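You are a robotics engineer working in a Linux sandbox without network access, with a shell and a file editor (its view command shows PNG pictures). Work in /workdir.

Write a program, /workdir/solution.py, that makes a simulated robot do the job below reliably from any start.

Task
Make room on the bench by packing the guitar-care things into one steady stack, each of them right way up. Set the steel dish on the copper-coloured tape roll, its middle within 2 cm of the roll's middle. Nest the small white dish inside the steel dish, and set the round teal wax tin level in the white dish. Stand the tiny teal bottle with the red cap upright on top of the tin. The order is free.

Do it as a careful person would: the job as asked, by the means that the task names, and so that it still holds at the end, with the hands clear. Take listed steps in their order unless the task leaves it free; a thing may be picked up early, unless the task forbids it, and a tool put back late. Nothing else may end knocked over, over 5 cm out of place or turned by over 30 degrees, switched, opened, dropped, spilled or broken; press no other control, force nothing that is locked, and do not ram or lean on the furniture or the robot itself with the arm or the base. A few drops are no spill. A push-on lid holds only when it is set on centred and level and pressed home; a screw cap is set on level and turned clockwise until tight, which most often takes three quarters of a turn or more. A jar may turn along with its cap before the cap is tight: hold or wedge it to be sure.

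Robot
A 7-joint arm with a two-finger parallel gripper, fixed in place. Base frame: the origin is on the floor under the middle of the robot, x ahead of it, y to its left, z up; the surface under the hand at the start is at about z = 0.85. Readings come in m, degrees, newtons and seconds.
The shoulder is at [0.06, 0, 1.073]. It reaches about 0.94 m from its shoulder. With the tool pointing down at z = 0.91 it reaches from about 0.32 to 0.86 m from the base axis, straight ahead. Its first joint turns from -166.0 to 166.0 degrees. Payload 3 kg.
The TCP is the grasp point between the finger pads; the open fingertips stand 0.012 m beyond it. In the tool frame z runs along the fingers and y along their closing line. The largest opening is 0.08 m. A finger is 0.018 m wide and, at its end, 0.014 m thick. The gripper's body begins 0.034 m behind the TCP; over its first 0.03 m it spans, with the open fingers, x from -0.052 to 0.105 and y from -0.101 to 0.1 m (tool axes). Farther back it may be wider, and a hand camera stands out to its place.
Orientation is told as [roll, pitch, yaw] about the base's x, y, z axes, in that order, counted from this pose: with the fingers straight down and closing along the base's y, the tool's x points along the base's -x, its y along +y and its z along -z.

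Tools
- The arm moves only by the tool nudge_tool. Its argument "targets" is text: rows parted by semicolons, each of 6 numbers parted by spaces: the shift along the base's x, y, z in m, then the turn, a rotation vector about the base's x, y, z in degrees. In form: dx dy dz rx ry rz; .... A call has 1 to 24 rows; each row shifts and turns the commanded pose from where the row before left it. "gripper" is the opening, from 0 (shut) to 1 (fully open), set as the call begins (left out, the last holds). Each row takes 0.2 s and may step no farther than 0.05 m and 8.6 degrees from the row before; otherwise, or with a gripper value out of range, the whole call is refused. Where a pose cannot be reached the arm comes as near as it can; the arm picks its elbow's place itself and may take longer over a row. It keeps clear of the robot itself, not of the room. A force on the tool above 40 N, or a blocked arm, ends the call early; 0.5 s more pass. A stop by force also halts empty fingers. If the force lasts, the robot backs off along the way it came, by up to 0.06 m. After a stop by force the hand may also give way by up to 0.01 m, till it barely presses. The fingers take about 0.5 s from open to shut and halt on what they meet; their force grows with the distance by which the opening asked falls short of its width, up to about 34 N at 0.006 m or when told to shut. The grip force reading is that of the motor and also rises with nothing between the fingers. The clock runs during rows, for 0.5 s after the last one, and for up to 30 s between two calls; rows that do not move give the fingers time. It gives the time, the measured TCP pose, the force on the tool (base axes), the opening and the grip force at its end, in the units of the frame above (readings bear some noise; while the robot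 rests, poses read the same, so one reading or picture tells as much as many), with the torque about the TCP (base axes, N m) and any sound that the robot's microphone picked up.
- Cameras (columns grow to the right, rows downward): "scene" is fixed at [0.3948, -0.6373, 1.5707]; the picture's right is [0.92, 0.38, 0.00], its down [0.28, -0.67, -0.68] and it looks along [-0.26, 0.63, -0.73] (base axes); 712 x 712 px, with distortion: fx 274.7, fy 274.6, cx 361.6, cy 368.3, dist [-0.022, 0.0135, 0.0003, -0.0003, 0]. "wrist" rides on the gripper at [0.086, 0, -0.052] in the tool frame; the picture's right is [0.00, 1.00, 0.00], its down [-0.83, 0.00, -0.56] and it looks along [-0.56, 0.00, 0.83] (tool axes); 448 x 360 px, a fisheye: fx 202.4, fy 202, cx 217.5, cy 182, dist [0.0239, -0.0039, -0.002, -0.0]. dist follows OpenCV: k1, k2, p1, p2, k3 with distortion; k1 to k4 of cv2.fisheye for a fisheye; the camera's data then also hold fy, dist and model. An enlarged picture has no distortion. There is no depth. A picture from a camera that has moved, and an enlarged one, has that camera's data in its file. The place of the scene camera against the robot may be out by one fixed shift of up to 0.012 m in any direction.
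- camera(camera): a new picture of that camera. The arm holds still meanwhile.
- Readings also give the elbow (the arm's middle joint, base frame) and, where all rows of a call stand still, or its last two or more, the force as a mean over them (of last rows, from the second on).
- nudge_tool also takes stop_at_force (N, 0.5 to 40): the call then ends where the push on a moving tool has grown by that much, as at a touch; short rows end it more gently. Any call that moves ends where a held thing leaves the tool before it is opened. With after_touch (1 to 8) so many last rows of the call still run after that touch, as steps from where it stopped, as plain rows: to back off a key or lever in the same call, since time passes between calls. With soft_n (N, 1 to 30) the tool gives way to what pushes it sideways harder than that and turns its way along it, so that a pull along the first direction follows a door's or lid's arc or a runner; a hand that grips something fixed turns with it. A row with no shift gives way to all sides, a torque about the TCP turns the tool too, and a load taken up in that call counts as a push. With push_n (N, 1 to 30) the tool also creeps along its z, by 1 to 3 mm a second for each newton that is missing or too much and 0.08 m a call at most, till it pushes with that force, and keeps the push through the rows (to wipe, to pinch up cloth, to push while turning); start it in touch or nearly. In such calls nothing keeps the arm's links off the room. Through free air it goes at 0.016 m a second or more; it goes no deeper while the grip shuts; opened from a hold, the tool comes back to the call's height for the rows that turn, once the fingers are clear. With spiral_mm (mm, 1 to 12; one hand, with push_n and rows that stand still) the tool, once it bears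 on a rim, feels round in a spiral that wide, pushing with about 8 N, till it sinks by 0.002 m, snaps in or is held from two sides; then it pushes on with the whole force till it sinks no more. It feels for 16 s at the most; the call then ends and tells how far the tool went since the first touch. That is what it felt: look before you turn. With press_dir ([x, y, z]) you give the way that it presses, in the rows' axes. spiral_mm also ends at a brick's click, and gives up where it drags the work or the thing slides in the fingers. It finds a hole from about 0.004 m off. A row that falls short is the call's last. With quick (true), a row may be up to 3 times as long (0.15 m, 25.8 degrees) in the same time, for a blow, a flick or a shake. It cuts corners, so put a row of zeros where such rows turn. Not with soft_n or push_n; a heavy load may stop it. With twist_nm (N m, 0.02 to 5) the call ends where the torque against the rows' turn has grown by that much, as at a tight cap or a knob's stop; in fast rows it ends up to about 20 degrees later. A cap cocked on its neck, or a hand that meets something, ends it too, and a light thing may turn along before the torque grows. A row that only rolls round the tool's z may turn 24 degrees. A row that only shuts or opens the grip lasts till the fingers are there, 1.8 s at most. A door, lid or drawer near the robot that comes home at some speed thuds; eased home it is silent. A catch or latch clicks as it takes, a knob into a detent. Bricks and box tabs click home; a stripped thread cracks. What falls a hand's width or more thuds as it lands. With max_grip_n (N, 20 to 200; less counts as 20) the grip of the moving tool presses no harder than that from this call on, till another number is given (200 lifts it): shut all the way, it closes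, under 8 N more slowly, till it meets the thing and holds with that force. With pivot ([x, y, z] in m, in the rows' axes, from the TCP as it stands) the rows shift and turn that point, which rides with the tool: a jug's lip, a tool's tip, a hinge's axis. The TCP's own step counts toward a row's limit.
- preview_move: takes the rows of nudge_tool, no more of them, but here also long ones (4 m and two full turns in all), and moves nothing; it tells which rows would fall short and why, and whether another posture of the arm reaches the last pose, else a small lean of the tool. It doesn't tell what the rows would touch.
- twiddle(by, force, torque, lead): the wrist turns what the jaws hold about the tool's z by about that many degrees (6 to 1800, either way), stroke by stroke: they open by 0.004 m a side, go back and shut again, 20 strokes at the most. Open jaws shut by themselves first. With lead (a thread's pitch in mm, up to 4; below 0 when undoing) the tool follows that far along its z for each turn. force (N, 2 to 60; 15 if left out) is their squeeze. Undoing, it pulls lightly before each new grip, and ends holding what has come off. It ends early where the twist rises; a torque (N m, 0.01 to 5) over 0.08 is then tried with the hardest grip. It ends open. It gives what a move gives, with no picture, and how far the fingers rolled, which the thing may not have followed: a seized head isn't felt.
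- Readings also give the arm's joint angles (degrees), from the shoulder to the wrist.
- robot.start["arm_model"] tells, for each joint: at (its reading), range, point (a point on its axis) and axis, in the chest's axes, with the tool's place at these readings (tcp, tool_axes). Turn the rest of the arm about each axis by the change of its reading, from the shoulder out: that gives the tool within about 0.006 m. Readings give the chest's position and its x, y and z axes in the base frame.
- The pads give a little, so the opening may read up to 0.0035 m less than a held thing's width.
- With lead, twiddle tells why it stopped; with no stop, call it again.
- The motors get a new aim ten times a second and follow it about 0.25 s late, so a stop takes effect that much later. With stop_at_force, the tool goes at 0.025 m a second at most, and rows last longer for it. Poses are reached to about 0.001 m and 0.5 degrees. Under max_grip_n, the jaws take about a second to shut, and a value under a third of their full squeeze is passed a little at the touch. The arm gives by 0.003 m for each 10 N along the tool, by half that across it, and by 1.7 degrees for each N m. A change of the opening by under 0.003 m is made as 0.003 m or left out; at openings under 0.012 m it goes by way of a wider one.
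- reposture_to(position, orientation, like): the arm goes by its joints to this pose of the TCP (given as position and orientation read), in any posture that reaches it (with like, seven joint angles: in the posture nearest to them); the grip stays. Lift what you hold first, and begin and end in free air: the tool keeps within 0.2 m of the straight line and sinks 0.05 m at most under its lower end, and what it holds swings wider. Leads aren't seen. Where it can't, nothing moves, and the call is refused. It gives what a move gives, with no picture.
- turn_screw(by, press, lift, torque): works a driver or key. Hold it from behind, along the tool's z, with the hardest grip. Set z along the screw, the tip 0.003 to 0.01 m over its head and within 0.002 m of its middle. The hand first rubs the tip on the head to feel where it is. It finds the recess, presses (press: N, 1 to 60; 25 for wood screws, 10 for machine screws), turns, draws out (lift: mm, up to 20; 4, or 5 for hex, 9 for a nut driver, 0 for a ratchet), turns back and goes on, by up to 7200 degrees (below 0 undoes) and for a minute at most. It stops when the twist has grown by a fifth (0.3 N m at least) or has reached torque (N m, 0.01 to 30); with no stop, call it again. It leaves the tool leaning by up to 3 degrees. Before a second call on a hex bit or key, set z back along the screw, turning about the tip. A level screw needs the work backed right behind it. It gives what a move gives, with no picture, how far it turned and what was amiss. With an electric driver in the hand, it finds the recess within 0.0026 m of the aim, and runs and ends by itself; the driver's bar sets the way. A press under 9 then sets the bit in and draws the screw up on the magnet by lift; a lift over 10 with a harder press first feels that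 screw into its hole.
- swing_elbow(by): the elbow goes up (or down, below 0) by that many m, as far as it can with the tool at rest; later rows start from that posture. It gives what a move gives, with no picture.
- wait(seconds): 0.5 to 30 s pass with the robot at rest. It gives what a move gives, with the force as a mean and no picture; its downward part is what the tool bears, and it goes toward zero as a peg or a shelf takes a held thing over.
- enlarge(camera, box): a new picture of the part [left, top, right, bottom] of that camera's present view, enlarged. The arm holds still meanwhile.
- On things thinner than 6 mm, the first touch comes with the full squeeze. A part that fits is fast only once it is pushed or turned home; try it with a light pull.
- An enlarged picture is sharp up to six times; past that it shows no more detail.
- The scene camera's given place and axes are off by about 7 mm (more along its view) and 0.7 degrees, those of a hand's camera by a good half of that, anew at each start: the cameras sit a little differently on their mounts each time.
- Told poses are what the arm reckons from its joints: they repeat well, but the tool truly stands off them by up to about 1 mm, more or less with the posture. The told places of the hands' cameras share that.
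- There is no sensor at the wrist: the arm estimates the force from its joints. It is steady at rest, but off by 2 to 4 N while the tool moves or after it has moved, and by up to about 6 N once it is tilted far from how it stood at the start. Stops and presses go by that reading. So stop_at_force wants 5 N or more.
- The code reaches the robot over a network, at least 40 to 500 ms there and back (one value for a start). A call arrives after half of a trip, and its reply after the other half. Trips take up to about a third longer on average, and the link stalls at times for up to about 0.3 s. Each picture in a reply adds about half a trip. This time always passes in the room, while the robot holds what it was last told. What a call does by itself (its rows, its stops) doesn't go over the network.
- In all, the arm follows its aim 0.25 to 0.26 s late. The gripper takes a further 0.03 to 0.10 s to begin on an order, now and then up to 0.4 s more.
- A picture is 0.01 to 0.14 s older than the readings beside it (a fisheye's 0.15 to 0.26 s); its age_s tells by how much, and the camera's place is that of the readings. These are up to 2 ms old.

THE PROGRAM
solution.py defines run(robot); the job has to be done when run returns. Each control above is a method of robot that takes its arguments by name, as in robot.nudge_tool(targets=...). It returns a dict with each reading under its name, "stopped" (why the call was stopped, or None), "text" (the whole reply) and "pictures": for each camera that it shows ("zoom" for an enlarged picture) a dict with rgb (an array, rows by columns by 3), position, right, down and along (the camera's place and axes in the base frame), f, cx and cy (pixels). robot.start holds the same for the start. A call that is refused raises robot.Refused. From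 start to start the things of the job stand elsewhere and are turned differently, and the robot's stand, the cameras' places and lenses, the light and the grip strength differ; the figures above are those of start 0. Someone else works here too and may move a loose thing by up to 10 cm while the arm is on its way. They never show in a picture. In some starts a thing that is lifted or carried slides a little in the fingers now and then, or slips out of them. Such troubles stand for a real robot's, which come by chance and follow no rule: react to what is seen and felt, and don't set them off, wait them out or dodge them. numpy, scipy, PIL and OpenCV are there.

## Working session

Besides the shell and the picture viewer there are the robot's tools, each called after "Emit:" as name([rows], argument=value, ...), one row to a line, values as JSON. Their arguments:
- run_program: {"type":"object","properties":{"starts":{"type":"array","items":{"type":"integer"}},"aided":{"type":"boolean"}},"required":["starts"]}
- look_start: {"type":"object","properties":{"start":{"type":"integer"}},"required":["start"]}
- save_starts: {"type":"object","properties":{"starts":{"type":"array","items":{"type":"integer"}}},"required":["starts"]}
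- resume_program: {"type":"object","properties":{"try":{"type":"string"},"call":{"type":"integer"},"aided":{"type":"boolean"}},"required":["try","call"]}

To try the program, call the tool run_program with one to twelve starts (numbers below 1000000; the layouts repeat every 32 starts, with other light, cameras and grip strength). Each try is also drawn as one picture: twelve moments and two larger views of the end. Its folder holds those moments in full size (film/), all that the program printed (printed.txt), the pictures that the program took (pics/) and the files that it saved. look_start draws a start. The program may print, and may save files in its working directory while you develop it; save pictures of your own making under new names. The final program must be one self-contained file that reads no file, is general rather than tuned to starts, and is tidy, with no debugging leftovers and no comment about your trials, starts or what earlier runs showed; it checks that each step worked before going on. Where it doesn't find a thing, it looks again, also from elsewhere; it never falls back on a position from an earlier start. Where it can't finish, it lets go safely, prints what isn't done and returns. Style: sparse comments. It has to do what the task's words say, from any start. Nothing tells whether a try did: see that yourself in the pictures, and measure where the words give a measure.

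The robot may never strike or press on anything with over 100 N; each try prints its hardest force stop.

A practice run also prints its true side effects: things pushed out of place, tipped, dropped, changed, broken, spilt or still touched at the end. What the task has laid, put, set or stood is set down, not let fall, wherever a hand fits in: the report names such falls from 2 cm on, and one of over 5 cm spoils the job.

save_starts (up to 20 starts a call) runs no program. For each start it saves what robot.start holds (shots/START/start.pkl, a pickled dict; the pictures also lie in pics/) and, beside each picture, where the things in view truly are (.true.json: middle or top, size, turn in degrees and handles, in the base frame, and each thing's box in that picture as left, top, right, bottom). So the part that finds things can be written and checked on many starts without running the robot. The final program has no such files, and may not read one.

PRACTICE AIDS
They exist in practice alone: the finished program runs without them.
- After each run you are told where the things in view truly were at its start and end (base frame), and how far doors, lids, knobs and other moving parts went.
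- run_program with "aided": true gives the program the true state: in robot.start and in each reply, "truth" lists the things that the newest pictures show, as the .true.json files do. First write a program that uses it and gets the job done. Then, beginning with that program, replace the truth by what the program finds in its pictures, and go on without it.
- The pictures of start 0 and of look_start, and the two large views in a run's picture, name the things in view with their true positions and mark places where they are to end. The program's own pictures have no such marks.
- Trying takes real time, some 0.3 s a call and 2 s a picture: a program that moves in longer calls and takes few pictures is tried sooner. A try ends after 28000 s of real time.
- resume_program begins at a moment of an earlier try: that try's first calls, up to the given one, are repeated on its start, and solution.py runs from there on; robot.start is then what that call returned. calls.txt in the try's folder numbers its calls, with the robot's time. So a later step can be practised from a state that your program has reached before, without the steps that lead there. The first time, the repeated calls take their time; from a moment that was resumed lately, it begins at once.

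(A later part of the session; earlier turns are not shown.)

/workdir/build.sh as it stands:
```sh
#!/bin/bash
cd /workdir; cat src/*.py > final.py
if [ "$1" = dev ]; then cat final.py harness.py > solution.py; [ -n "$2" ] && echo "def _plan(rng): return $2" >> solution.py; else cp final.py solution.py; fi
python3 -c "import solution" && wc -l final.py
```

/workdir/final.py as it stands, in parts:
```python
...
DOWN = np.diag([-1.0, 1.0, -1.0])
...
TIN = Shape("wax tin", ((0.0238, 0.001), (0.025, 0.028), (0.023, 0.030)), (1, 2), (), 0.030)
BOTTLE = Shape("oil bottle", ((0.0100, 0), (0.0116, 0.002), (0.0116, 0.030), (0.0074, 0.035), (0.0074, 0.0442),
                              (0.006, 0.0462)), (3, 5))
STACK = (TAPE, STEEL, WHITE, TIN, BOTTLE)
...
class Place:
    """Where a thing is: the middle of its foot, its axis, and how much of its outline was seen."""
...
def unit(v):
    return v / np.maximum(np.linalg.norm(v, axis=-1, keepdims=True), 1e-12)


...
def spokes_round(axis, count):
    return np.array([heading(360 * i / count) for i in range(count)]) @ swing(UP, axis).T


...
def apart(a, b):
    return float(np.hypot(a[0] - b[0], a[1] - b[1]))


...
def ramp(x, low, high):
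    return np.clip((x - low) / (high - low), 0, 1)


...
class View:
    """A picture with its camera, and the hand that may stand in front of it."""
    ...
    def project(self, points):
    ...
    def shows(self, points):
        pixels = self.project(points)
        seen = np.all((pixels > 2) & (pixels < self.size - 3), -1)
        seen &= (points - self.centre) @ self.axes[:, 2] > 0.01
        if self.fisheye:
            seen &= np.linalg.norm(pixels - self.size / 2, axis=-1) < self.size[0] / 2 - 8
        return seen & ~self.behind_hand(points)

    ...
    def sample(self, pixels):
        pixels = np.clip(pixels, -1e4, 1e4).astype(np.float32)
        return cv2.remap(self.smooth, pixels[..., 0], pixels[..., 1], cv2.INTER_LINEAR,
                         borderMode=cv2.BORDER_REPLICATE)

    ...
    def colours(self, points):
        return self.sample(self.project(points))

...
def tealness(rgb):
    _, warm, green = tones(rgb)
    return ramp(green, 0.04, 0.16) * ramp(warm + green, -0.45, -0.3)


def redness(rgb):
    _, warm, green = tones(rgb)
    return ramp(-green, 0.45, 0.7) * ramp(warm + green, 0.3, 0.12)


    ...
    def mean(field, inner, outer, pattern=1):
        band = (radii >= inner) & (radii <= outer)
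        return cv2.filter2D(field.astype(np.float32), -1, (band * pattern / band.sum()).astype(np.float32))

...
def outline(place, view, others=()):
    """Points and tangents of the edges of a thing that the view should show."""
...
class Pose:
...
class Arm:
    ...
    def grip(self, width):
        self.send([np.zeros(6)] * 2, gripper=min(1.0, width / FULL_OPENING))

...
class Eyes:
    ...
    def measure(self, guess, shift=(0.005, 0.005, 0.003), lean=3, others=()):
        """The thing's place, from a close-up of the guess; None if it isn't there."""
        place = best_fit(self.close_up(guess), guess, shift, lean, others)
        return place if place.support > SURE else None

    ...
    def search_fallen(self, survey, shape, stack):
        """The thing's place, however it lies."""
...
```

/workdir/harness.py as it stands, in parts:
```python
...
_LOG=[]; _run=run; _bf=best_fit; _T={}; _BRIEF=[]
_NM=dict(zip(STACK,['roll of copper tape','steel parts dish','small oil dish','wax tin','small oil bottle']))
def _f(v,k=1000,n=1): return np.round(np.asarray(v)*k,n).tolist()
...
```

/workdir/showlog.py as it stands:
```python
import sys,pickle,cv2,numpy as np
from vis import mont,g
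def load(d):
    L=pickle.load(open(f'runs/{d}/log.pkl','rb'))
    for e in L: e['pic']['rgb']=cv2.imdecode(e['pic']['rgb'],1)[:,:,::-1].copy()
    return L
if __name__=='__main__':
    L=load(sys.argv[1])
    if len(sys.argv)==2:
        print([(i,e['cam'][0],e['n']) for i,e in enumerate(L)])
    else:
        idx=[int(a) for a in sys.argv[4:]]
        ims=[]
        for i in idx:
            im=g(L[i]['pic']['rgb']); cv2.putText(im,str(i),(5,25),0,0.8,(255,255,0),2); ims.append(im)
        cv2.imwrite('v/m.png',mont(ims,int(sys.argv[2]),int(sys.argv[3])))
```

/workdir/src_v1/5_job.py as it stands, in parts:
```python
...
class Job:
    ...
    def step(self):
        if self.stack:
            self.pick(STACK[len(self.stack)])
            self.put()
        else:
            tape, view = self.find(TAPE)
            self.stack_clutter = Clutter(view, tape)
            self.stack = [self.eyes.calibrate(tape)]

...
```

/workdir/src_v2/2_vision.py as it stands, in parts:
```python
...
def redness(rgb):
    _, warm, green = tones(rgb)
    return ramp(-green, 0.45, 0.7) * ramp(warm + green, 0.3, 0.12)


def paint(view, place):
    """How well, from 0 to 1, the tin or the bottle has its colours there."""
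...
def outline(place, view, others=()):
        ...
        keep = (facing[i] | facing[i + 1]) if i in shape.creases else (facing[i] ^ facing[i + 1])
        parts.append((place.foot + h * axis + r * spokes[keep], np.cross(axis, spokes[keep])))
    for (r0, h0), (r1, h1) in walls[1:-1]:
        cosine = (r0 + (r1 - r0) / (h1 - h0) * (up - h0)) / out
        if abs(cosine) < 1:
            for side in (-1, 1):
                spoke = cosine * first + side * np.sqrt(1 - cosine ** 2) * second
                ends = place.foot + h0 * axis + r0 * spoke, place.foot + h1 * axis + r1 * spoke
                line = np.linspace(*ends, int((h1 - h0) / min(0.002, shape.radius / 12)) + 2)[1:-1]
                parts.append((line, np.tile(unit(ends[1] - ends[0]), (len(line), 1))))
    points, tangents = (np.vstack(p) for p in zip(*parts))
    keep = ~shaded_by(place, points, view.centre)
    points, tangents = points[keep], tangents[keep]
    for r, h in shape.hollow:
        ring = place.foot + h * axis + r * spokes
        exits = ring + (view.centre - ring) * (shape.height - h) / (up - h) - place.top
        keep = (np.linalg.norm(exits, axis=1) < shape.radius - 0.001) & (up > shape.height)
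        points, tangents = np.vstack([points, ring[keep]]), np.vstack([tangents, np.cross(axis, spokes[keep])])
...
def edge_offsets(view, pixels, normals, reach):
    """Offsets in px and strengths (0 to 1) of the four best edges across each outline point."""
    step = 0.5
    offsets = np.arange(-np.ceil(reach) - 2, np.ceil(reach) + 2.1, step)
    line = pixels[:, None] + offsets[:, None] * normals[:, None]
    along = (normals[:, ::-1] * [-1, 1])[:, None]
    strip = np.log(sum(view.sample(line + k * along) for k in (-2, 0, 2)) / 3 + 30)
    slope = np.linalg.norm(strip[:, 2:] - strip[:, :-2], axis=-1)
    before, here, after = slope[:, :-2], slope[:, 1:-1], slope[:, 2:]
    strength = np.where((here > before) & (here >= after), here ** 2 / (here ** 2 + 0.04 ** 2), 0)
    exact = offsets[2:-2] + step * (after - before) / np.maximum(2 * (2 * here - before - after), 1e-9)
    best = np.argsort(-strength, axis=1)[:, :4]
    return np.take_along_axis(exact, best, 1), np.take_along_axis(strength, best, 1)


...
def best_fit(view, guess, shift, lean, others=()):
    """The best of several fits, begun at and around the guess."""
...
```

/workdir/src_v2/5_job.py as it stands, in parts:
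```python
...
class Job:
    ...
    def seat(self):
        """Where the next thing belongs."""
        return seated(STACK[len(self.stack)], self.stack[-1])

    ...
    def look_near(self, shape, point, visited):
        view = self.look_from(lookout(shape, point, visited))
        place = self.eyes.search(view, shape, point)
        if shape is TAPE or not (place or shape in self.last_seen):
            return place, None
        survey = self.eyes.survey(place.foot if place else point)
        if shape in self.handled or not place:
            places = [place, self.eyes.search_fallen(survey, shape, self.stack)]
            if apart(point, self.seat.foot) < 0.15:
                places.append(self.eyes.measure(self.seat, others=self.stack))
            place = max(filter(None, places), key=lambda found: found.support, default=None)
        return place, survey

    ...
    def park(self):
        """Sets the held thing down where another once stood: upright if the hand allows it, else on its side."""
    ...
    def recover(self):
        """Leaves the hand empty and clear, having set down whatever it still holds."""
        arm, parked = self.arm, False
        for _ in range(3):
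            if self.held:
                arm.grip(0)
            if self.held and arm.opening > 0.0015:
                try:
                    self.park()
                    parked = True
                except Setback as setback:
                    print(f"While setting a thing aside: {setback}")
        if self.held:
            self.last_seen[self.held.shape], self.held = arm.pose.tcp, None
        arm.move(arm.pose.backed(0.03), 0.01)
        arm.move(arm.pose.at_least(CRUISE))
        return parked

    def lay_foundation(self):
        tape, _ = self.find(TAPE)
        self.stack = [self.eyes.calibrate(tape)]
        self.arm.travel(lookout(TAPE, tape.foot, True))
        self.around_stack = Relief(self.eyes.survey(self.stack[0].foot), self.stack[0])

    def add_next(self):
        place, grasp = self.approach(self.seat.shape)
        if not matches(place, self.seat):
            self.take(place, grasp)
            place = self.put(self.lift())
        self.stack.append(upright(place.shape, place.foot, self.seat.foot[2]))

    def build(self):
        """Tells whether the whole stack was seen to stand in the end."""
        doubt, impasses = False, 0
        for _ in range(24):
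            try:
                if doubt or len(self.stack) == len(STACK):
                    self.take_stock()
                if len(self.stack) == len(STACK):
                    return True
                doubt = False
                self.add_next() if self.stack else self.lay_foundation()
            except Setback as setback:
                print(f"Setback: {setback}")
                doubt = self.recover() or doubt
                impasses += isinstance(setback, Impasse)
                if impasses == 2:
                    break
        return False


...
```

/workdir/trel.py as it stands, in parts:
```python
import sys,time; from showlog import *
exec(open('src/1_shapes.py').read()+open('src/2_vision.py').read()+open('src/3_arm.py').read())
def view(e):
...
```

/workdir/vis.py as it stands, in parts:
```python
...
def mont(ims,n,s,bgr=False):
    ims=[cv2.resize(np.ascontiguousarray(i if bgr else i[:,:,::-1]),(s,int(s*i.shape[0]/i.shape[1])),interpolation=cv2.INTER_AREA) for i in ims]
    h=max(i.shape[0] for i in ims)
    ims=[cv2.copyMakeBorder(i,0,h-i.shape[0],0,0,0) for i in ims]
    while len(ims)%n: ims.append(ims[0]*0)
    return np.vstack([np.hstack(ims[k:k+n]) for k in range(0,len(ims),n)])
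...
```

View /workdir/v/m.png

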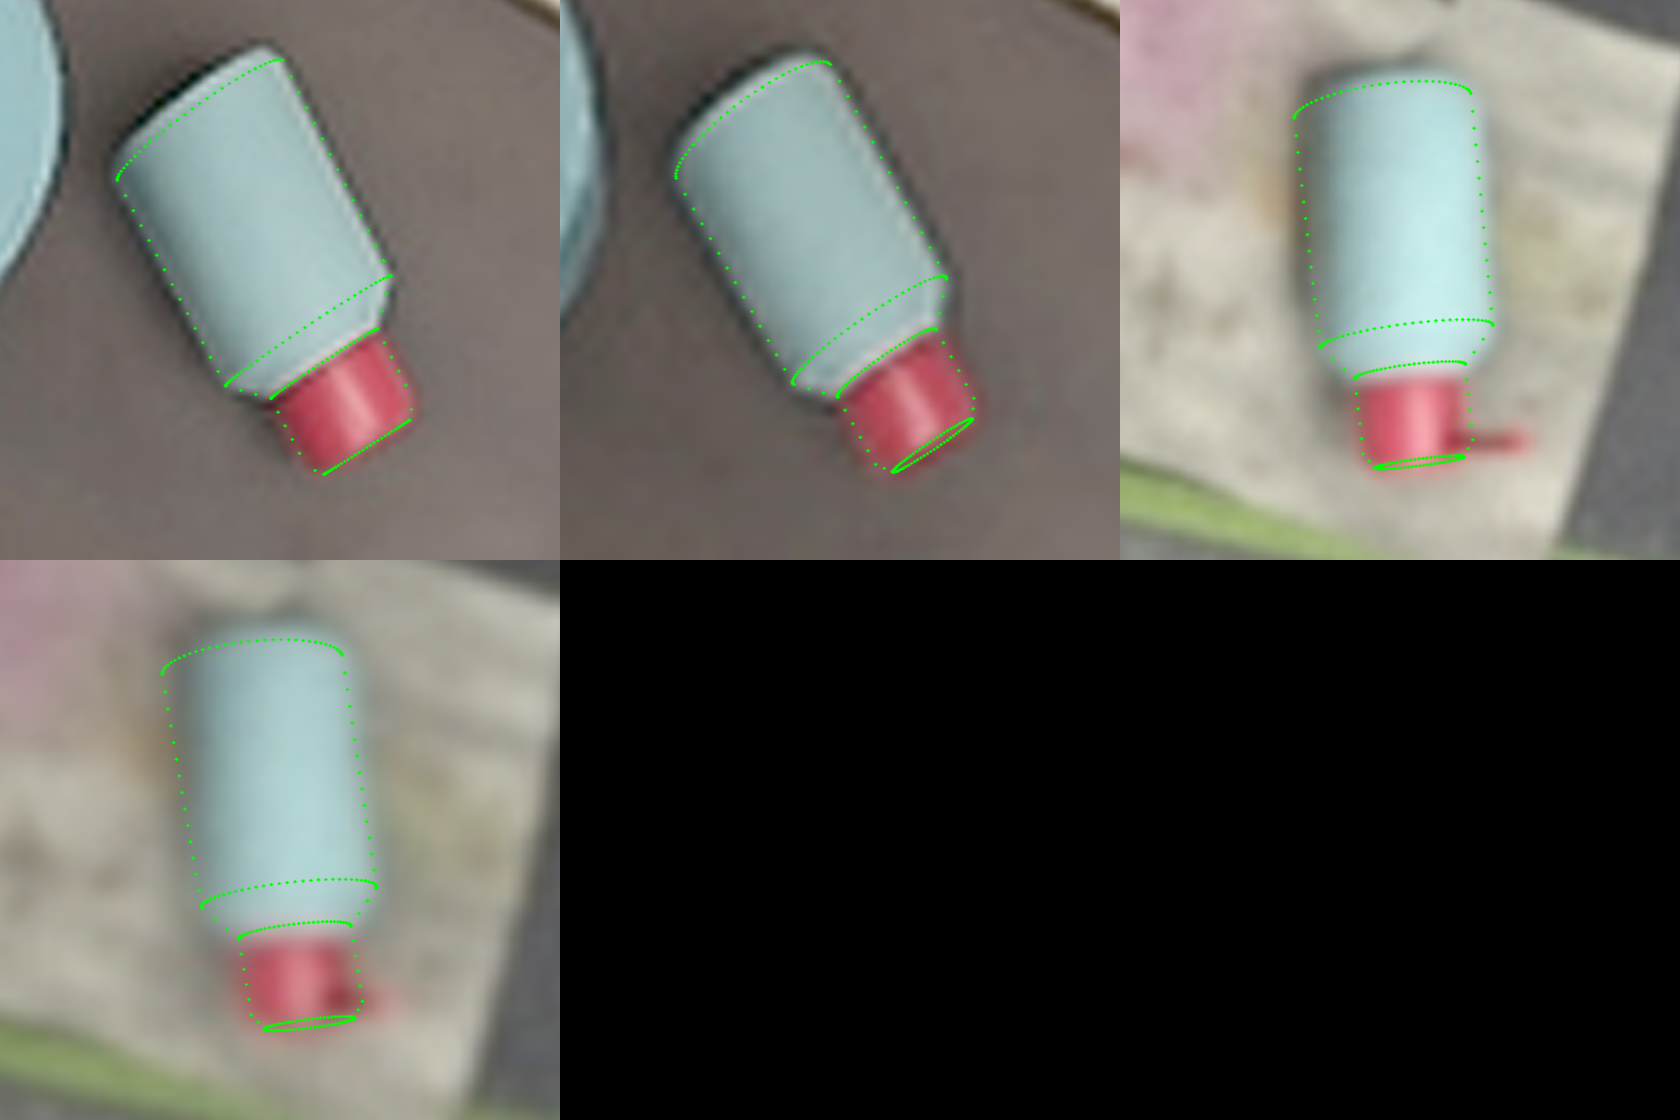

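```bash
cd /workdir; python3 showlog.py 015_start66 3 360 45 51 57; cat > dev.py <<'E'
import sys,time,glob,os; from showlog import *
exec(''.join(open(f).read() for f in sorted(glob.glob('src/*.py'))))
SH={s.name:s for s in STACK}
NM=dict(zip(STACK,['roll of copper tape','steel parts dish','small oil dish','wax tin','small oil bottle']))
def view(e):
    pose=Pose(np.array(e['pos']),Rotation.from_euler('xyz',e['ori'],degrees=True).as_matrix()@DOWN)
    return View(e['pic'],e['mount'],(pose,e['op'])) if e['cam']!='scene' else View(e['pic'])
def draw(v,places,label=''):
    im=v.rgb[:,:,::-1].copy()
    for p in places:
        pts,_=outline(p,v)
        for q in v.project(pts): cv2.circle(im,tuple(np.round(q).astype(int)),1,(0,255,0),-1)
    cv2.putText(im,label,(5,30),0,1,(0,255,255),2); return im
E
python3 - <<'E'
from dev import *
L=load('015_start66')
for i in (45,51,57):
    e=L[i]; v=view(e); f=e['fits'][0]; p=Place(BOTTLE,f[3],f[4])
    for r,hs in ((0.01,(0.005,0.015,0.027)),(0.004,(0.038,0.043))):
        rings=np.reshape(hs,(-1,1,1))*p.axis+r*spokes_round(p.axis,12)
        c=v.colours(p.foot+rings); print(i,np.median(c.reshape(-1,3),0),tealness(c).mean(),redness(c).mean(),v.shows(p.foot+rings).mean())
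E
```

```text
45 [200.02386 151.00806 153.84969] 0.5292631 0.14317425 1.0
45 [254.63971 156.56912 171.04587] 0.0 0.084123515 1.0
51 [212.44046 159.9786  168.59673] 0.5065793 0.1375429 1.0
51 [254.67868 164.90549 179.91812] 0.0 0.0055518546 1.0
57 [183.68472 140.6872  146.5686 ] 0.5719424 0.16546048 1.0
57 [252.56114 144.08795 157.76794] 0.0 0.31630945 1.0
```

View /workdir/v/m.png

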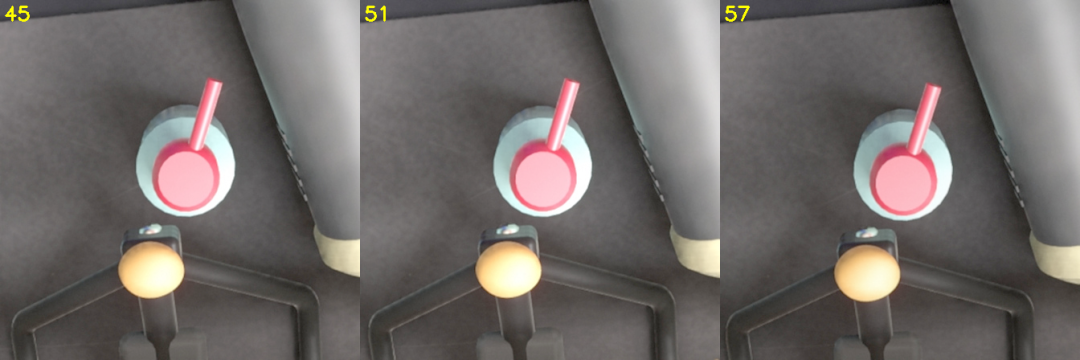

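```bash
cd /workdir; python3 - <<'E'
import re
p='src/2_vision.py'; s=open(p).read()
s=s.replace("""    return ramp(-green, 0.45, 0.7) * ramp(warm + green, 0.3, 0.12)
""","""    glare = 0.3 * ramp(rgb[..., 0], 200, 250)
    return ramp(glare - green, 0.45, 0.7) * ramp(warm + green, 0.3, 0.12)
""")
open(p,'w').write(s)
E
cat > tpaint.py <<'E'
from dev import *
for d in sorted(os.listdir('runs')):
    if d<sys.argv[1] or not os.path.exists(f'runs/{d}/log.pkl'): continue
    L=load(d); out={}
    for i,e in enumerate(L):
        for f in e.get('fits',[]):
            sh=SH[f[0]]; p=Place(sh,f[3],f[4]); t=e['truth'].get(NM[sh])
            if not t or np.linalg.norm(p.middle-t['centre'])>0.007: continue
            out.setdefault(sh.name[:5]+' sup',[]).append(f[5])
            if sh in (TIN,BOTTLE): out.setdefault(sh.name[:5]+' paint',[]).append(paint(view(e),p))
    print(d,{k:round(float(min(v)),2) for k,v in out.items()})
E
python3 tpaint.py 014
```

```text
014_start25 {'tape  sup': 0.63, 'steel sup': 0.68, 'white sup': 0.69, 'wax t sup': 0.71, 'wax t paint': 0.74, 'oil b sup': 0.78, 'oil b paint': 0.37}
014_start29 {'steel sup': 0.75, 'tape  sup': 0.93, 'white sup': 0.76, 'wax t sup': 0.75, 'wax t paint': 0.92, 'oil b sup': 0.78, 'oil b paint': 0.53}
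015_start64 {'tape  sup': 0.94, 'steel sup': 0.75, 'white sup': 0.74, 'wax t sup': 0.72, 'wax t paint': 0.92, 'oil b sup': 0.75, 'oil b paint': 0.58}
015_start65 {'tape  sup': 0.58, 'steel sup': 0.63, 'white sup': 0.59, 'wax t sup': 0.66, 'wax t paint': 0.95, 'oil b sup': 0.7, 'oil b paint': 0.58}
015_start66 {'tape  sup': 0.6, 'steel sup': 0.69, 'white sup': 0.64, 'wax t sup': 0.68, 'wax t paint': 0.96, 'oil b sup': 0.0, 'oil b paint': 0.49}
015_start67 {'tape  sup': 0.57, 'steel sup': 0.65, 'white sup': 0.66, 'wax t sup': 0.63, 'wax t paint': 0.92, 'oil b sup': 0.66, 'oil b paint': 0.5}
015_start68 {'tape  sup': 0.61, 'steel sup': 0.66, 'white sup': 0.72, 'wax t sup': 0.68, 'wax t paint': 0.94, 'oil b sup': 0.74, 'oil b paint': 0.58}
015_start69 {'tape  sup': 0.75, 'steel sup': 0.72, 'white sup': 0.74, 'wax t sup': 0.73, 'wax t paint': 0.94, 'oil b sup': 0.78, 'oil b paint': 0.52}
015_start70 {'tape  sup': 0.69, 'steel sup': 0.73, 'white sup': 0.68, 'wax t sup': 0.63, 'wax t paint': 0.76, 'oil b sup': 0.75, 'oil b paint': 0.45}
015_start71 {'tape  sup': 0.57, 'steel sup': 0.63, 'white sup': 0.69, 'wax t sup': 0.66, 'wax t paint': 0.88, 'oil b sup': 0.49, 'oil b paint': 0.57}
```

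```bash
cd /workdir; cat > tlow.py <<'E'
from dev import *
rows=[]
for d in sorted(os.listdir('runs')):
    if d<sys.argv[1] or not os.path.exists(f'runs/{d}/log.pkl'): continue
    L=load(d); best={}
    for i,e in enumerate(L):
        for f in e.get('fits',[]):
            sh=SH[f[0]]; p=Place(sh,f[3],f[4]); t=e['truth'].get(NM[sh])
            if not t or np.linalg.norm(p.middle-t['centre'])>0.007 or sh is BOTTLE: continue
            if f[5]<best.get(sh,(1,))[0]: best[sh]=(f[5],d,i,e,p)
    rows+=best.values()
rows.sort(key=lambda r:r[0])
cv2.imwrite('v/m.png',mont([draw(view(e),[p],'%s %d %.2f'%(d[-7:],i,s)) for s,d,i,e,p in rows[:8]],4,380))
E
python3 tlow.py 014
```

```text
(no output)
```

View /workdir/v/m.png

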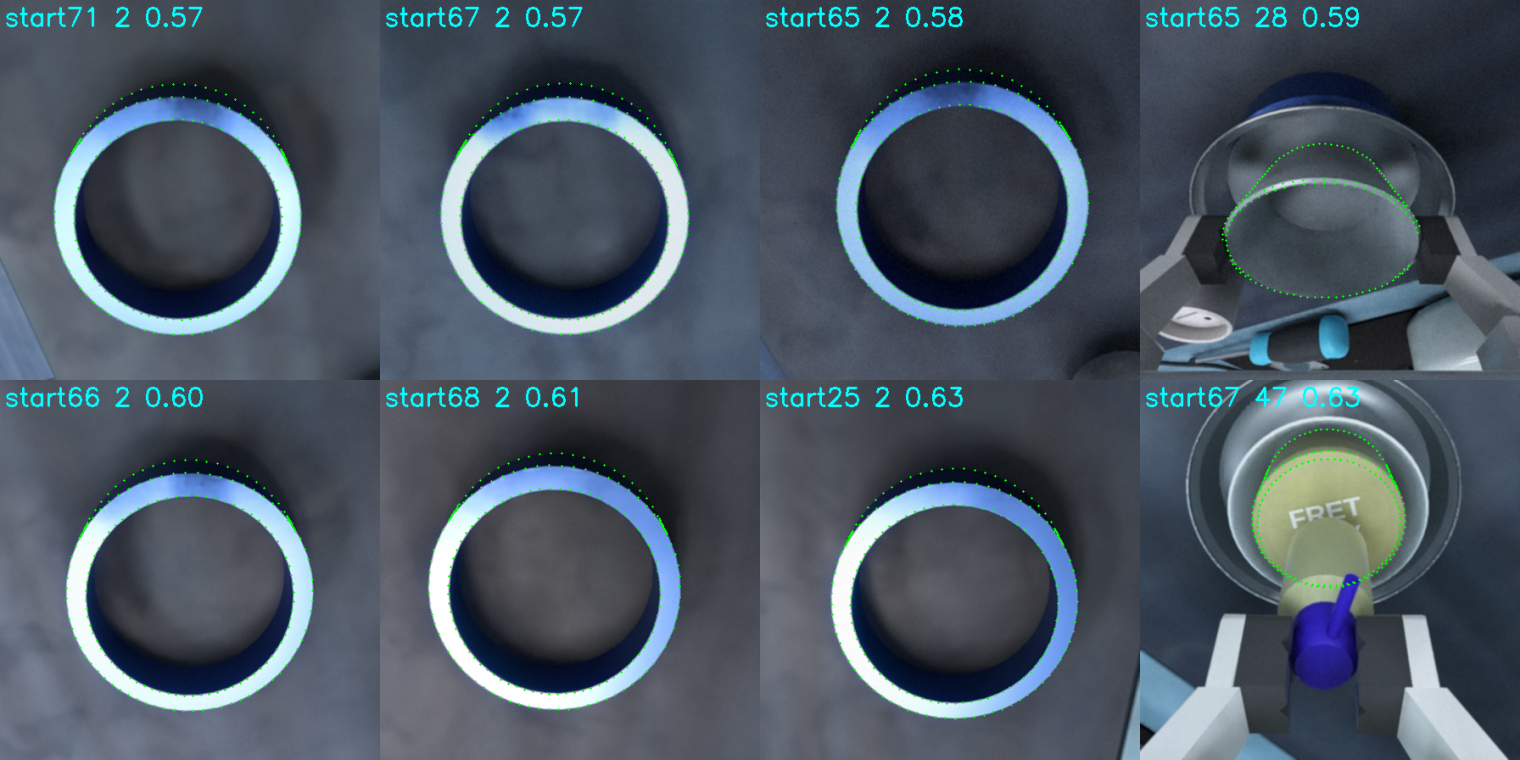

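```bash
cd /workdir; sed -i 's/im=v.rgb\[:,:,::-1\].copy()/im=v.rgb.copy()/; s/(0,255,255),2); return im/(255,255,0),2); return im/' dev.py; cat > tref.py <<'E'
from dev import *
out={}
for d in sorted(os.listdir('runs')):
    if d<sys.argv[1] or (len(sys.argv)>2 and d>sys.argv[2]) or not os.path.exists(f'runs/{d}/log.pkl'): continue
    L=load(d)
    for i,e in enumerate(L):
        for f in e.get('fits',[]):
            sh=SH[f[0]]; t=e['truth'].get(NM[sh]); old=Place(sh,f[3],f[4])
            if not t: continue
            p=best_fit(view(e),Place(sh,f[1],f[2]),f[6],f[7],[Place(SH[n],a,b) for n,a,b in f[8]])
            good=np.linalg.norm(old.middle-t['centre'])<0.007 and abs(old.tilt-t['tilt'])<8
            if good:
                err=(p.middle-t['centre'])*1000
                out.setdefault(sh.name,[]).append((p.support,np.hypot(*err[:2]),abs(err[2]),abs(p.tilt-t['tilt'])))
                if p.support<0.62 or np.hypot(*err[:2])>3 or abs(err[2])>5.5: print(d,i,sh.name,'%.2f'%p.support,err.round(1))
            else: print('  false',d,i,sh.name,'%.2f -> %.2f'%(f[5],p.support))
for k,v in out.items():
    v=np.array(v); print(k,len(v),'sup min %.2f med %.2f'%(v[:,0].min(),np.median(v[:,0])),'xy med %.1f max %.1f'%(np.median(v[:,1]),v[:,1].max()),'z med %.1f max %.1f'%(np.median(v[:,2]),v[:,2].max()),'tilt med %.1f max %.1f'%(np.median(v[:,3]),v[:,3].max()))
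E
python3 tref.py 014 | tail -8
python3 - <<'E'
p='/workdir/src/2_vision.py'; s=open(p).read()
s=s.replace("""                line = np.linspace(*ends, int((h1 - h0) / min(0.002, shape.radius / 12)) + 2)[1:-1]
""","""                apparent = np.linalg.norm(np.cross(ends[1] - ends[0], unit(view.centre - ends[0])))
                line = np.linspace(*ends, int(12 * apparent / shape.radius) + 2)[1:-1]
""")
open(p,'w').write(s)
E
python3 tref.py 014
```

```text
015_start71 6 tape roll 0.82 [ 0.5  5.3 -2.5]
  false 015_start71 40 white dish 0.61 -> 0.61
  false 015_start71 64 oil bottle 0.49 -> 0.47
tape roll 56 sup min 0.57 med 0.82 xy med 4.0 max 6.7 z med 1.3 max 6.5 tilt med 0.5 max 1.2
steel dish 70 sup min 0.63 med 0.75 xy med 1.0 max 2.6 z med 0.5 max 2.2 tilt med 0.3 max 1.2
white dish 79 sup min 0.59 med 0.77 xy med 1.1 max 2.6 z med 0.6 max 3.7 tilt med 0.6 max 3.2
wax tin 70 sup min 0.63 med 0.78 xy med 1.1 max 2.1 z med 0.6 max 1.5 tilt med 0.5 max 1.7
oil bottle 84 sup min 0.67 med 0.86 xy med 0.9 max 4.9 z med 0.5 max 5.1 tilt med 0.3 max 1.6
014_start25 1 tape roll 0.87 [-2.2  3.4 -1.2]
014_start25 2 tape roll 0.67 [ 0.9  3.8 -1.2]
014_start25 3 tape roll 0.80 [ 0.8  3.9 -1.3]
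014_start25 4 tape roll 0.92 [-3.   0.6 -1.3]
014_start25 5 tape roll 0.96 [ 0.2 -3.2 -1.5]
  false 014_start29 1 tape roll 0.96 -> 0.97
  false 014_start29 2 tape roll 0.97 -> 0.98
  false 014_start29 3 tape roll 0.98 -> 0.99
  false 014_start29 4 tape roll 0.95 -> 0.98
  false 014_start29 5 tape roll 0.98 -> 0.98
  false 014_start29 6 tape roll 0.98 -> 0.98
  false 014_start29 53 oil bottle 0.00 -> 0.00
  false 015_start64 1 tape roll 0.95 -> 0.97
015_start64 2 tape roll 0.98 [ 1.6 -1.  -6.6]
015_start64 3 tape roll 0.97 [ 1.7 -2.1 -6.4]
  false 015_start64 4 tape roll 0.94 -> 0.95
  false 015_start64 5 tape roll 0.96 -> 0.97
  false 015_start64 6 tape roll 0.96 -> 0.98
015_start65 1 tape roll 0.59 [-5.5  0.8  0.9]
015_start65 2 tape roll 0.55 [-1.4  6.1  2.1]
015_start65 3 tape roll 0.62 [-2.   5.5  1.7]
015_start65 4 tape roll 0.70 [-4.6 -1.9  1.3]
015_start65 5 tape roll 0.82 [ 2.4 -4.7  1.7]
015_start65 6 tape roll 0.83 [ 2.5 -4.9  1.1]
015_start65 28 white dish 0.58 [-0.1  1.2  0. ]
015_start66 2 tape roll 0.62 [-0.7  0.6  1.1]
015_start66 28 white dish 0.62 [-1.1 -0.2 -0.4]
015_start66 29 white dish 0.59 [-0.7  0.9  1.6]
015_start66 63 oil bottle 0.77 [ 4.7 -0.5 -4.2]
015_start67 1 tape roll 0.61 [ 2.5 -1.1  0.2]
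015_start67 2 tape roll 0.55 [-0.2 -2.9  1.3]
015_start67 3 tape roll 0.63 [-0.2 -3.1  0.6]
015_start67 4 tape roll 0.65 [3.5 1.6 0.4]
015_start67 5 tape roll 0.93 [-0.9  5.2  0. ]
015_start67 6 tape roll 0.83 [-0.7  4.5  0.2]
015_start67 47 wax tin 0.59 [0.3 0.6 0.4]
015_start68 1 tape roll 0.70 [ 3.1 -2.7 -2.2]
015_start68 2 tape roll 0.61 [-2.  -4.9 -1.3]
015_start68 3 tape roll 0.70 [-2.5 -4.8 -1.9]
015_start68 4 tape roll 0.77 [ 3.7 -1.7 -1.8]
015_start68 5 tape roll 0.96 [ 0.3  4.6 -1.9]
015_start68 6 tape roll 0.84 [-0.4  4.7 -2.3]
  false 015_start68 26 white dish 0.12 -> 0.13
  false 015_start69 1 tape roll 0.96 -> 0.98
015_start69 2 tape roll 0.74 [-6.3  2.3 -0.1]
015_start69 3 tape roll 0.97 [-5.9  2.6 -0.3]
  false 015_start69 4 tape roll 0.96 -> 0.98
  false 015_start69 5 tape roll 0.97 -> 0.98
  false 015_start69 6 tape roll 0.97 -> 0.98
015_start69 41 oil bottle 0.81 [ 1.8 -3.4  4.2]
015_start69 51 oil bottle 0.81 [ 0.4 -3.6  1.2]
015_start70 1 tape roll 0.97 [-1.8 -3.3  0.7]
015_start70 2 tape roll 0.71 [-4.  -1.7  2.5]
015_start70 3 tape roll 0.89 [-3.8 -1.7  2.3]
015_start70 4 tape roll 0.96 [ 1.3 -4.6  2.4]
015_start70 5 tape roll 0.97 [4.7 0.6 2.6]
015_start70 6 tape roll 0.98 [4.9 0.4 2.2]
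015_start71 1 tape roll 0.61 [ 6.2 -2.7 -2.2]
015_start71 2 tape roll 0.54 [ 1.7 -4.7 -1.2]
015_start71 3 tape roll 0.68 [ 1.7 -4.8 -1.7]
015_start71 4 tape roll 0.70 [ 5.9  1.4 -1.6]
015_start71 5 tape roll 0.94 [ 0.   5.5 -2.2]
015_start71 6 tape roll 0.84 [ 0.5  5.2 -2.4]
  false 015_start71 40 white dish 0.61 -> 0.63
015_start71 54 wax tin 0.61 [1.5 1.  0.4]
  false 015_start71 64 oil bottle 0.49 -> 0.45
tape roll 56 sup min 0.54 med 0.83 xy med 4.0 max 6.8 z med 1.3 max 6.6 tilt med 0.4 max 1.3
steel dish 70 sup min 0.63 med 0.76 xy med 1.0 max 2.6 z med 0.5 max 2.2 tilt med 0.3 max 1.2
white dish 79 sup min 0.58 med 0.75 xy med 1.1 max 2.3 z med 0.6 max 2.6 tilt med 0.6 max 2.4
wax tin 70 sup min 0.59 med 0.77 xy med 1.1 max 2.1 z med 0.6 max 3.2 tilt med 0.5 max 2.6
oil bottle 84 sup min 0.71 med 0.86 xy med 1.0 max 4.7 z med 0.5 max 5.1 tilt med 0.3 max 1.7
```

```bash
cd /workdir; python3 - <<'E'
p='/workdir/src/2_vision.py'; s=open(p).read()
s=s.replace("""                apparent = np.linalg.norm(np.cross(ends[1] - ends[0], unit(view.centre - ends[0])))
                line = np.linspace(*ends, int(12 * apparent / shape.radius) + 2)[1:-1]
""","""                line = np.linspace(*ends, int((h1 - h0) / min(0.002, shape.radius / 12)) + 2)[1:-1]
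""")
open(p,'w').write(s)
E
python3 - <<'E'
from dev import *
for d,i in (('015_start71',2),('015_start69',3),('015_start65',28)):
    e=load(d)[i]; f=e['fits'][0]; v=view(e); p=Place(SH[f[0]],f[3],f[4])
    pts,t=outline(p,v); px=v.project(pts); n=unit(v.project(pts+1e-4*t)-px)[:,::-1]*[-1,1]
    o,s=edge_offsets(v,px,n,4); print(d,v.size,'px mm',np.linalg.norm(v.centre-p.top)/v.focal[0]*1000)
    h=(pts-p.foot)@p.axis; r=np.linalg.norm(pts-p.foot-h[:,None]*p.axis,axis=1)
    k=np.argmax(s*(abs(o)<2.6),1); oo=o[np.arange(len(o)),k]; ss=s[np.arange(len(o)),k]
    for key in sorted(set(zip(r.round(4),h.round(4)))):
        m=(r.round(4)==key[0])&(h.round(4)==key[1])
        if m.sum()>8: print(' ',key,m.sum(),oo[m][::4].round(1),ss[m].mean().round(2))
E
```

```text
015_start71 [448 448] px mm 0.3191437093652126
  (np.float64(0.038), np.float64(0.025)) 72 [-1.8 -1.7 -1.9 -1.8 -1.9 -1.7 -1.9 -2.3 -2.3 -2.1 -2.3 -2.3 -2.1 -2.
 -1.9 -1.7 -1.9 -2. ] 1.0
  (np.float64(0.045), np.float64(-0.0)) 23 [-0.  -0.2 -0.1 -2.5 -0.2 -0. ] 0.85
  (np.float64(0.045), np.float64(0.025)) 72 [-0.3  0.3  0.2  0.2  0.3  0.5  0.3 -0.2 -0.4 -0.1 -0.1  0.  -0.   0.2
  0.5  0.4  0.   0. ] 0.99
015_start69 [448 448] px mm 0.3264581100149898
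  (np.float64(0.038), np.float64(0.025)) 72 [-0.5 -0.7 -0.9 -1.  -0.9 -0.9 -0.9 -0.9 -0.7 -0.8 -0.6 -0.6 -0.7 -0.5
 -0.6 -0.9 -0.8 -0.7] 0.99
  (np.float64(0.045), np.float64(0.0)) 23 [-0.  -0.  -0.2 -0.1 -0.  -0.2] 0.96
  (np.float64(0.045), np.float64(0.025)) 72 [0.3 0.4 0.5 0.5 0.6 0.5 0.4 0.4 0.3 0.4 0.4 0.4 0.4 0.7 0.6 0.5 0.6 0.7] 0.99
015_start65 [448 448] px mm 0.3210153329608788
  (np.float64(0.0255), np.float64(0.0005)) 21 [-0.9  0.6 -0.6  0.7  2.2 -1.8] 0.56
  (np.float64(0.0327), np.float64(0.0292)) 43 [ 0.1 -0.2  0.1 -0.3  0.5  0.1  0.3 -0.2  0.1 -1.8 -0.3] 0.9
  (np.float64(0.034), np.float64(0.029)) 60 [ 2.3  2.3  1.   0.1  0.4 -1.7 -0.7  0.1  0.4  3.6 -0.1  0.   0.   0.3
  1.6] 0.91
```

```bash
cd /workdir; cat > tvar.py <<'E'
import dev
from dev import *
from scipy.ndimage import uniform_filter1d
def variant(power):
    def edge_offsets(view, pixels, normals, reach):
        step = 0.5
        offsets = np.arange(-np.ceil(reach) - 2, np.ceil(reach) + 2.1, step)
        line = pixels[:, None] + offsets[:, None] * normals[:, None]
        along = (normals[:, ::-1] * [-1, 1])[:, None]
        strip = sum(view.sample(line + k * along) for k in (-2, 0, 2)) / 3 + 30
        rise = (strip[:, 2:]**power - strip[:, :-2]**power)/power
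        slope = np.linalg.norm(rise, axis=-1)
        contrast = np.linalg.norm(rise/strip[:,1:-1]**power, axis=-1)[:,1:-1]
        before, here, after = slope[:, :-2], slope[:, 1:-1], slope[:, 2:]
        strength = np.where((here > before) & (here >= after), contrast ** 2 / (contrast ** 2 + 0.04 ** 2), 0)
        exact = offsets[2:-2] + step * (after - before) / np.maximum(2 * (2 * here - before - after), 1e-9)
        best = np.argsort(-strength, axis=1)[:, :4]
        return np.take_along_axis(exact, best, 1), np.take_along_axis(strength, best, 1)
    return edge_offsets
data=[]
for d in sorted(os.listdir('runs')):
    if d<'014' or not os.path.exists(f'runs/{d}/log.pkl'): continue
    for i,e in enumerate(load(d)):
        for f in e.get('fits',[]):
            sh=SH[f[0]]; t=e['truth'].get(NM[sh]); old=Place(sh,f[3],f[4])
            if t and np.linalg.norm(old.middle-t['centre'])<0.009 and abs(old.tilt-t['tilt'])<8: data.append((e,f,t,sh))
for pw in (1,1.6):
    dev.edge_offsets=variant(pw); out={}
    for e,f,t,sh in data:
        p=best_fit(view(e),Place(sh,f[1],f[2]),f[6],f[7],[Place(SH[n],a,b) for n,a,b in f[8]])
        err=(p.middle-t['centre'])*1000*(e['mount'].any())
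        out.setdefault(sh.name,[]).append((p.support,np.hypot(*err[:2]),abs(err[2]),abs(p.tilt-t['tilt'])))
    print(pw)
    for k,v in out.items():
        v=np.array(v); print(k,len(v),'sup min %.2f med %.2f'%(v[:,0].min(),np.median(v[:,0])),'xy med %.1f max %.1f'%(np.median(v[:,1]),v[:,1].max()),'z med %.1f max %.1f'%(np.median(v[:,2]),v[:,2].max()),'tilt med %.1f max %.1f'%(np.median(v[:,3]),v[:,3].max()))
E
python3 tvar.py
```

```text
1
tape roll 63 sup min 0.89 med 0.94 xy med 0.0 max 1.4 z med 0.0 max 0.9 tilt med 0.3 max 0.7
steel dish 70 sup min 0.65 med 0.76 xy med 0.9 max 2.5 z med 0.3 max 1.6 tilt med 0.4 max 1.2
white dish 79 sup min 0.63 med 0.78 xy med 0.9 max 2.1 z med 0.4 max 3.4 tilt med 0.6 max 3.2
wax tin 70 sup min 0.63 med 0.79 xy med 1.2 max 2.1 z med 0.6 max 1.7 tilt med 0.5 max 1.8
oil bottle 84 sup min 0.69 med 0.84 xy med 1.0 max 3.5 z med 0.4 max 3.2 tilt med 0.3 max 2.2
1.6
tape roll 63 sup min 0.88 med 0.93 xy med 0.0 max 1.3 z med 0.0 max 0.9 tilt med 0.3 max 0.8
steel dish 70 sup min 0.65 med 0.79 xy med 0.8 max 2.4 z med 0.3 max 1.4 tilt med 0.4 max 1.2
white dish 79 sup min 0.62 med 0.77 xy med 0.9 max 2.2 z med 0.2 max 3.5 tilt med 0.6 max 3.4
wax tin 70 sup min 0.62 med 0.79 xy med 1.2 max 2.1 z med 0.6 max 2.1 tilt med 0.4 max 1.2
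oil bottle 84 sup min 0.69 med 0.82 xy med 1.0 max 3.5 z med 0.4 max 2.8 tilt med 0.3 max 2.4
```

```bash
cd /workdir; python3 - <<'E'
p='/workdir/src/2_vision.py'; s=open(p).read()
s=s.replace("""    strip = np.log(sum(view.sample(line + k * along) for k in (-2, 0, 2)) / 3 + 30)
    slope = np.linalg.norm(strip[:, 2:] - strip[:, :-2], axis=-1)
    before, here, after = slope[:, :-2], slope[:, 1:-1], slope[:, 2:]
    strength = np.where((here > before) & (here >= after), here ** 2 / (here ** 2 + 0.04 ** 2), 0)
""","""    strip = sum(view.sample(line + k * along) for k in (-2, 0, 2)) / 3 + 30
    rise = strip[:, 2:] - strip[:, :-2]
    slope, contrast = np.linalg.norm(rise, axis=-1), ((rise[:, 1:-1] / strip[:, 2:-2]) ** 2).sum(-1)
    before, here, after = slope[:, :-2], slope[:, 1:-1], slope[:, 2:]
    strength = np.where((here > before) & (here >= after), contrast / (contrast + 0.04 ** 2), 0)
""")
open(p,'w').write(s)
p='/workdir/src/5_job.py'; s=open(p).read()
s=s.replace("""            places = [place, self.eyes.search_fallen(survey, shape, self.stack)]
            if apart(point, self.seat.foot) < 0.15:
                places.append(self.eyes.measure(self.seat, others=self.stack))
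            place = max(filter(None, places), key=lambda found: found.support, default=None)
""","""            places = [place, self.eyes.search_fallen(survey, shape, self.stack)]
            if apart(point, self.seat.foot) < 0.15:
                places.append(self.eyes.measure(self.seat, others=self.stack))
            place = max(filter(None, places), key=lambda found: found.support + 0.08 * (found.tilt < 6), default=None)
""")
s=s.replace("""                self.add_next() if self.stack else self.lay_foundation()
""","""                if self.stack:
                    self.add_next()
                else:
                    self.lay_foundation()
""")
s=s.replace("""        for _ in range(3):
            if self.held:
                arm.grip(0)
            if self.held and arm.opening > 0.0015:
                try:
                    self.park()
                    parked = True
                except Setback as setback:
                    print(f"While setting a thing aside: {setback}")
""","""        for _ in range(3):
            if self.held:
                arm.grip(0)
            if not self.held or arm.opening < 0.0015:
                break
            try:
                self.park()
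                parked = True
            except Setback as setback:
                print(f"While setting a thing aside: {setback}")
""")
open(p,'w').write(s)
E
./build.sh dev "[(n,'near',rng.uniform(0.015,0.075)) for n in ('steel dish','white dish','wax tin','oil bottle')]"
```

```text
1191 final.py
```

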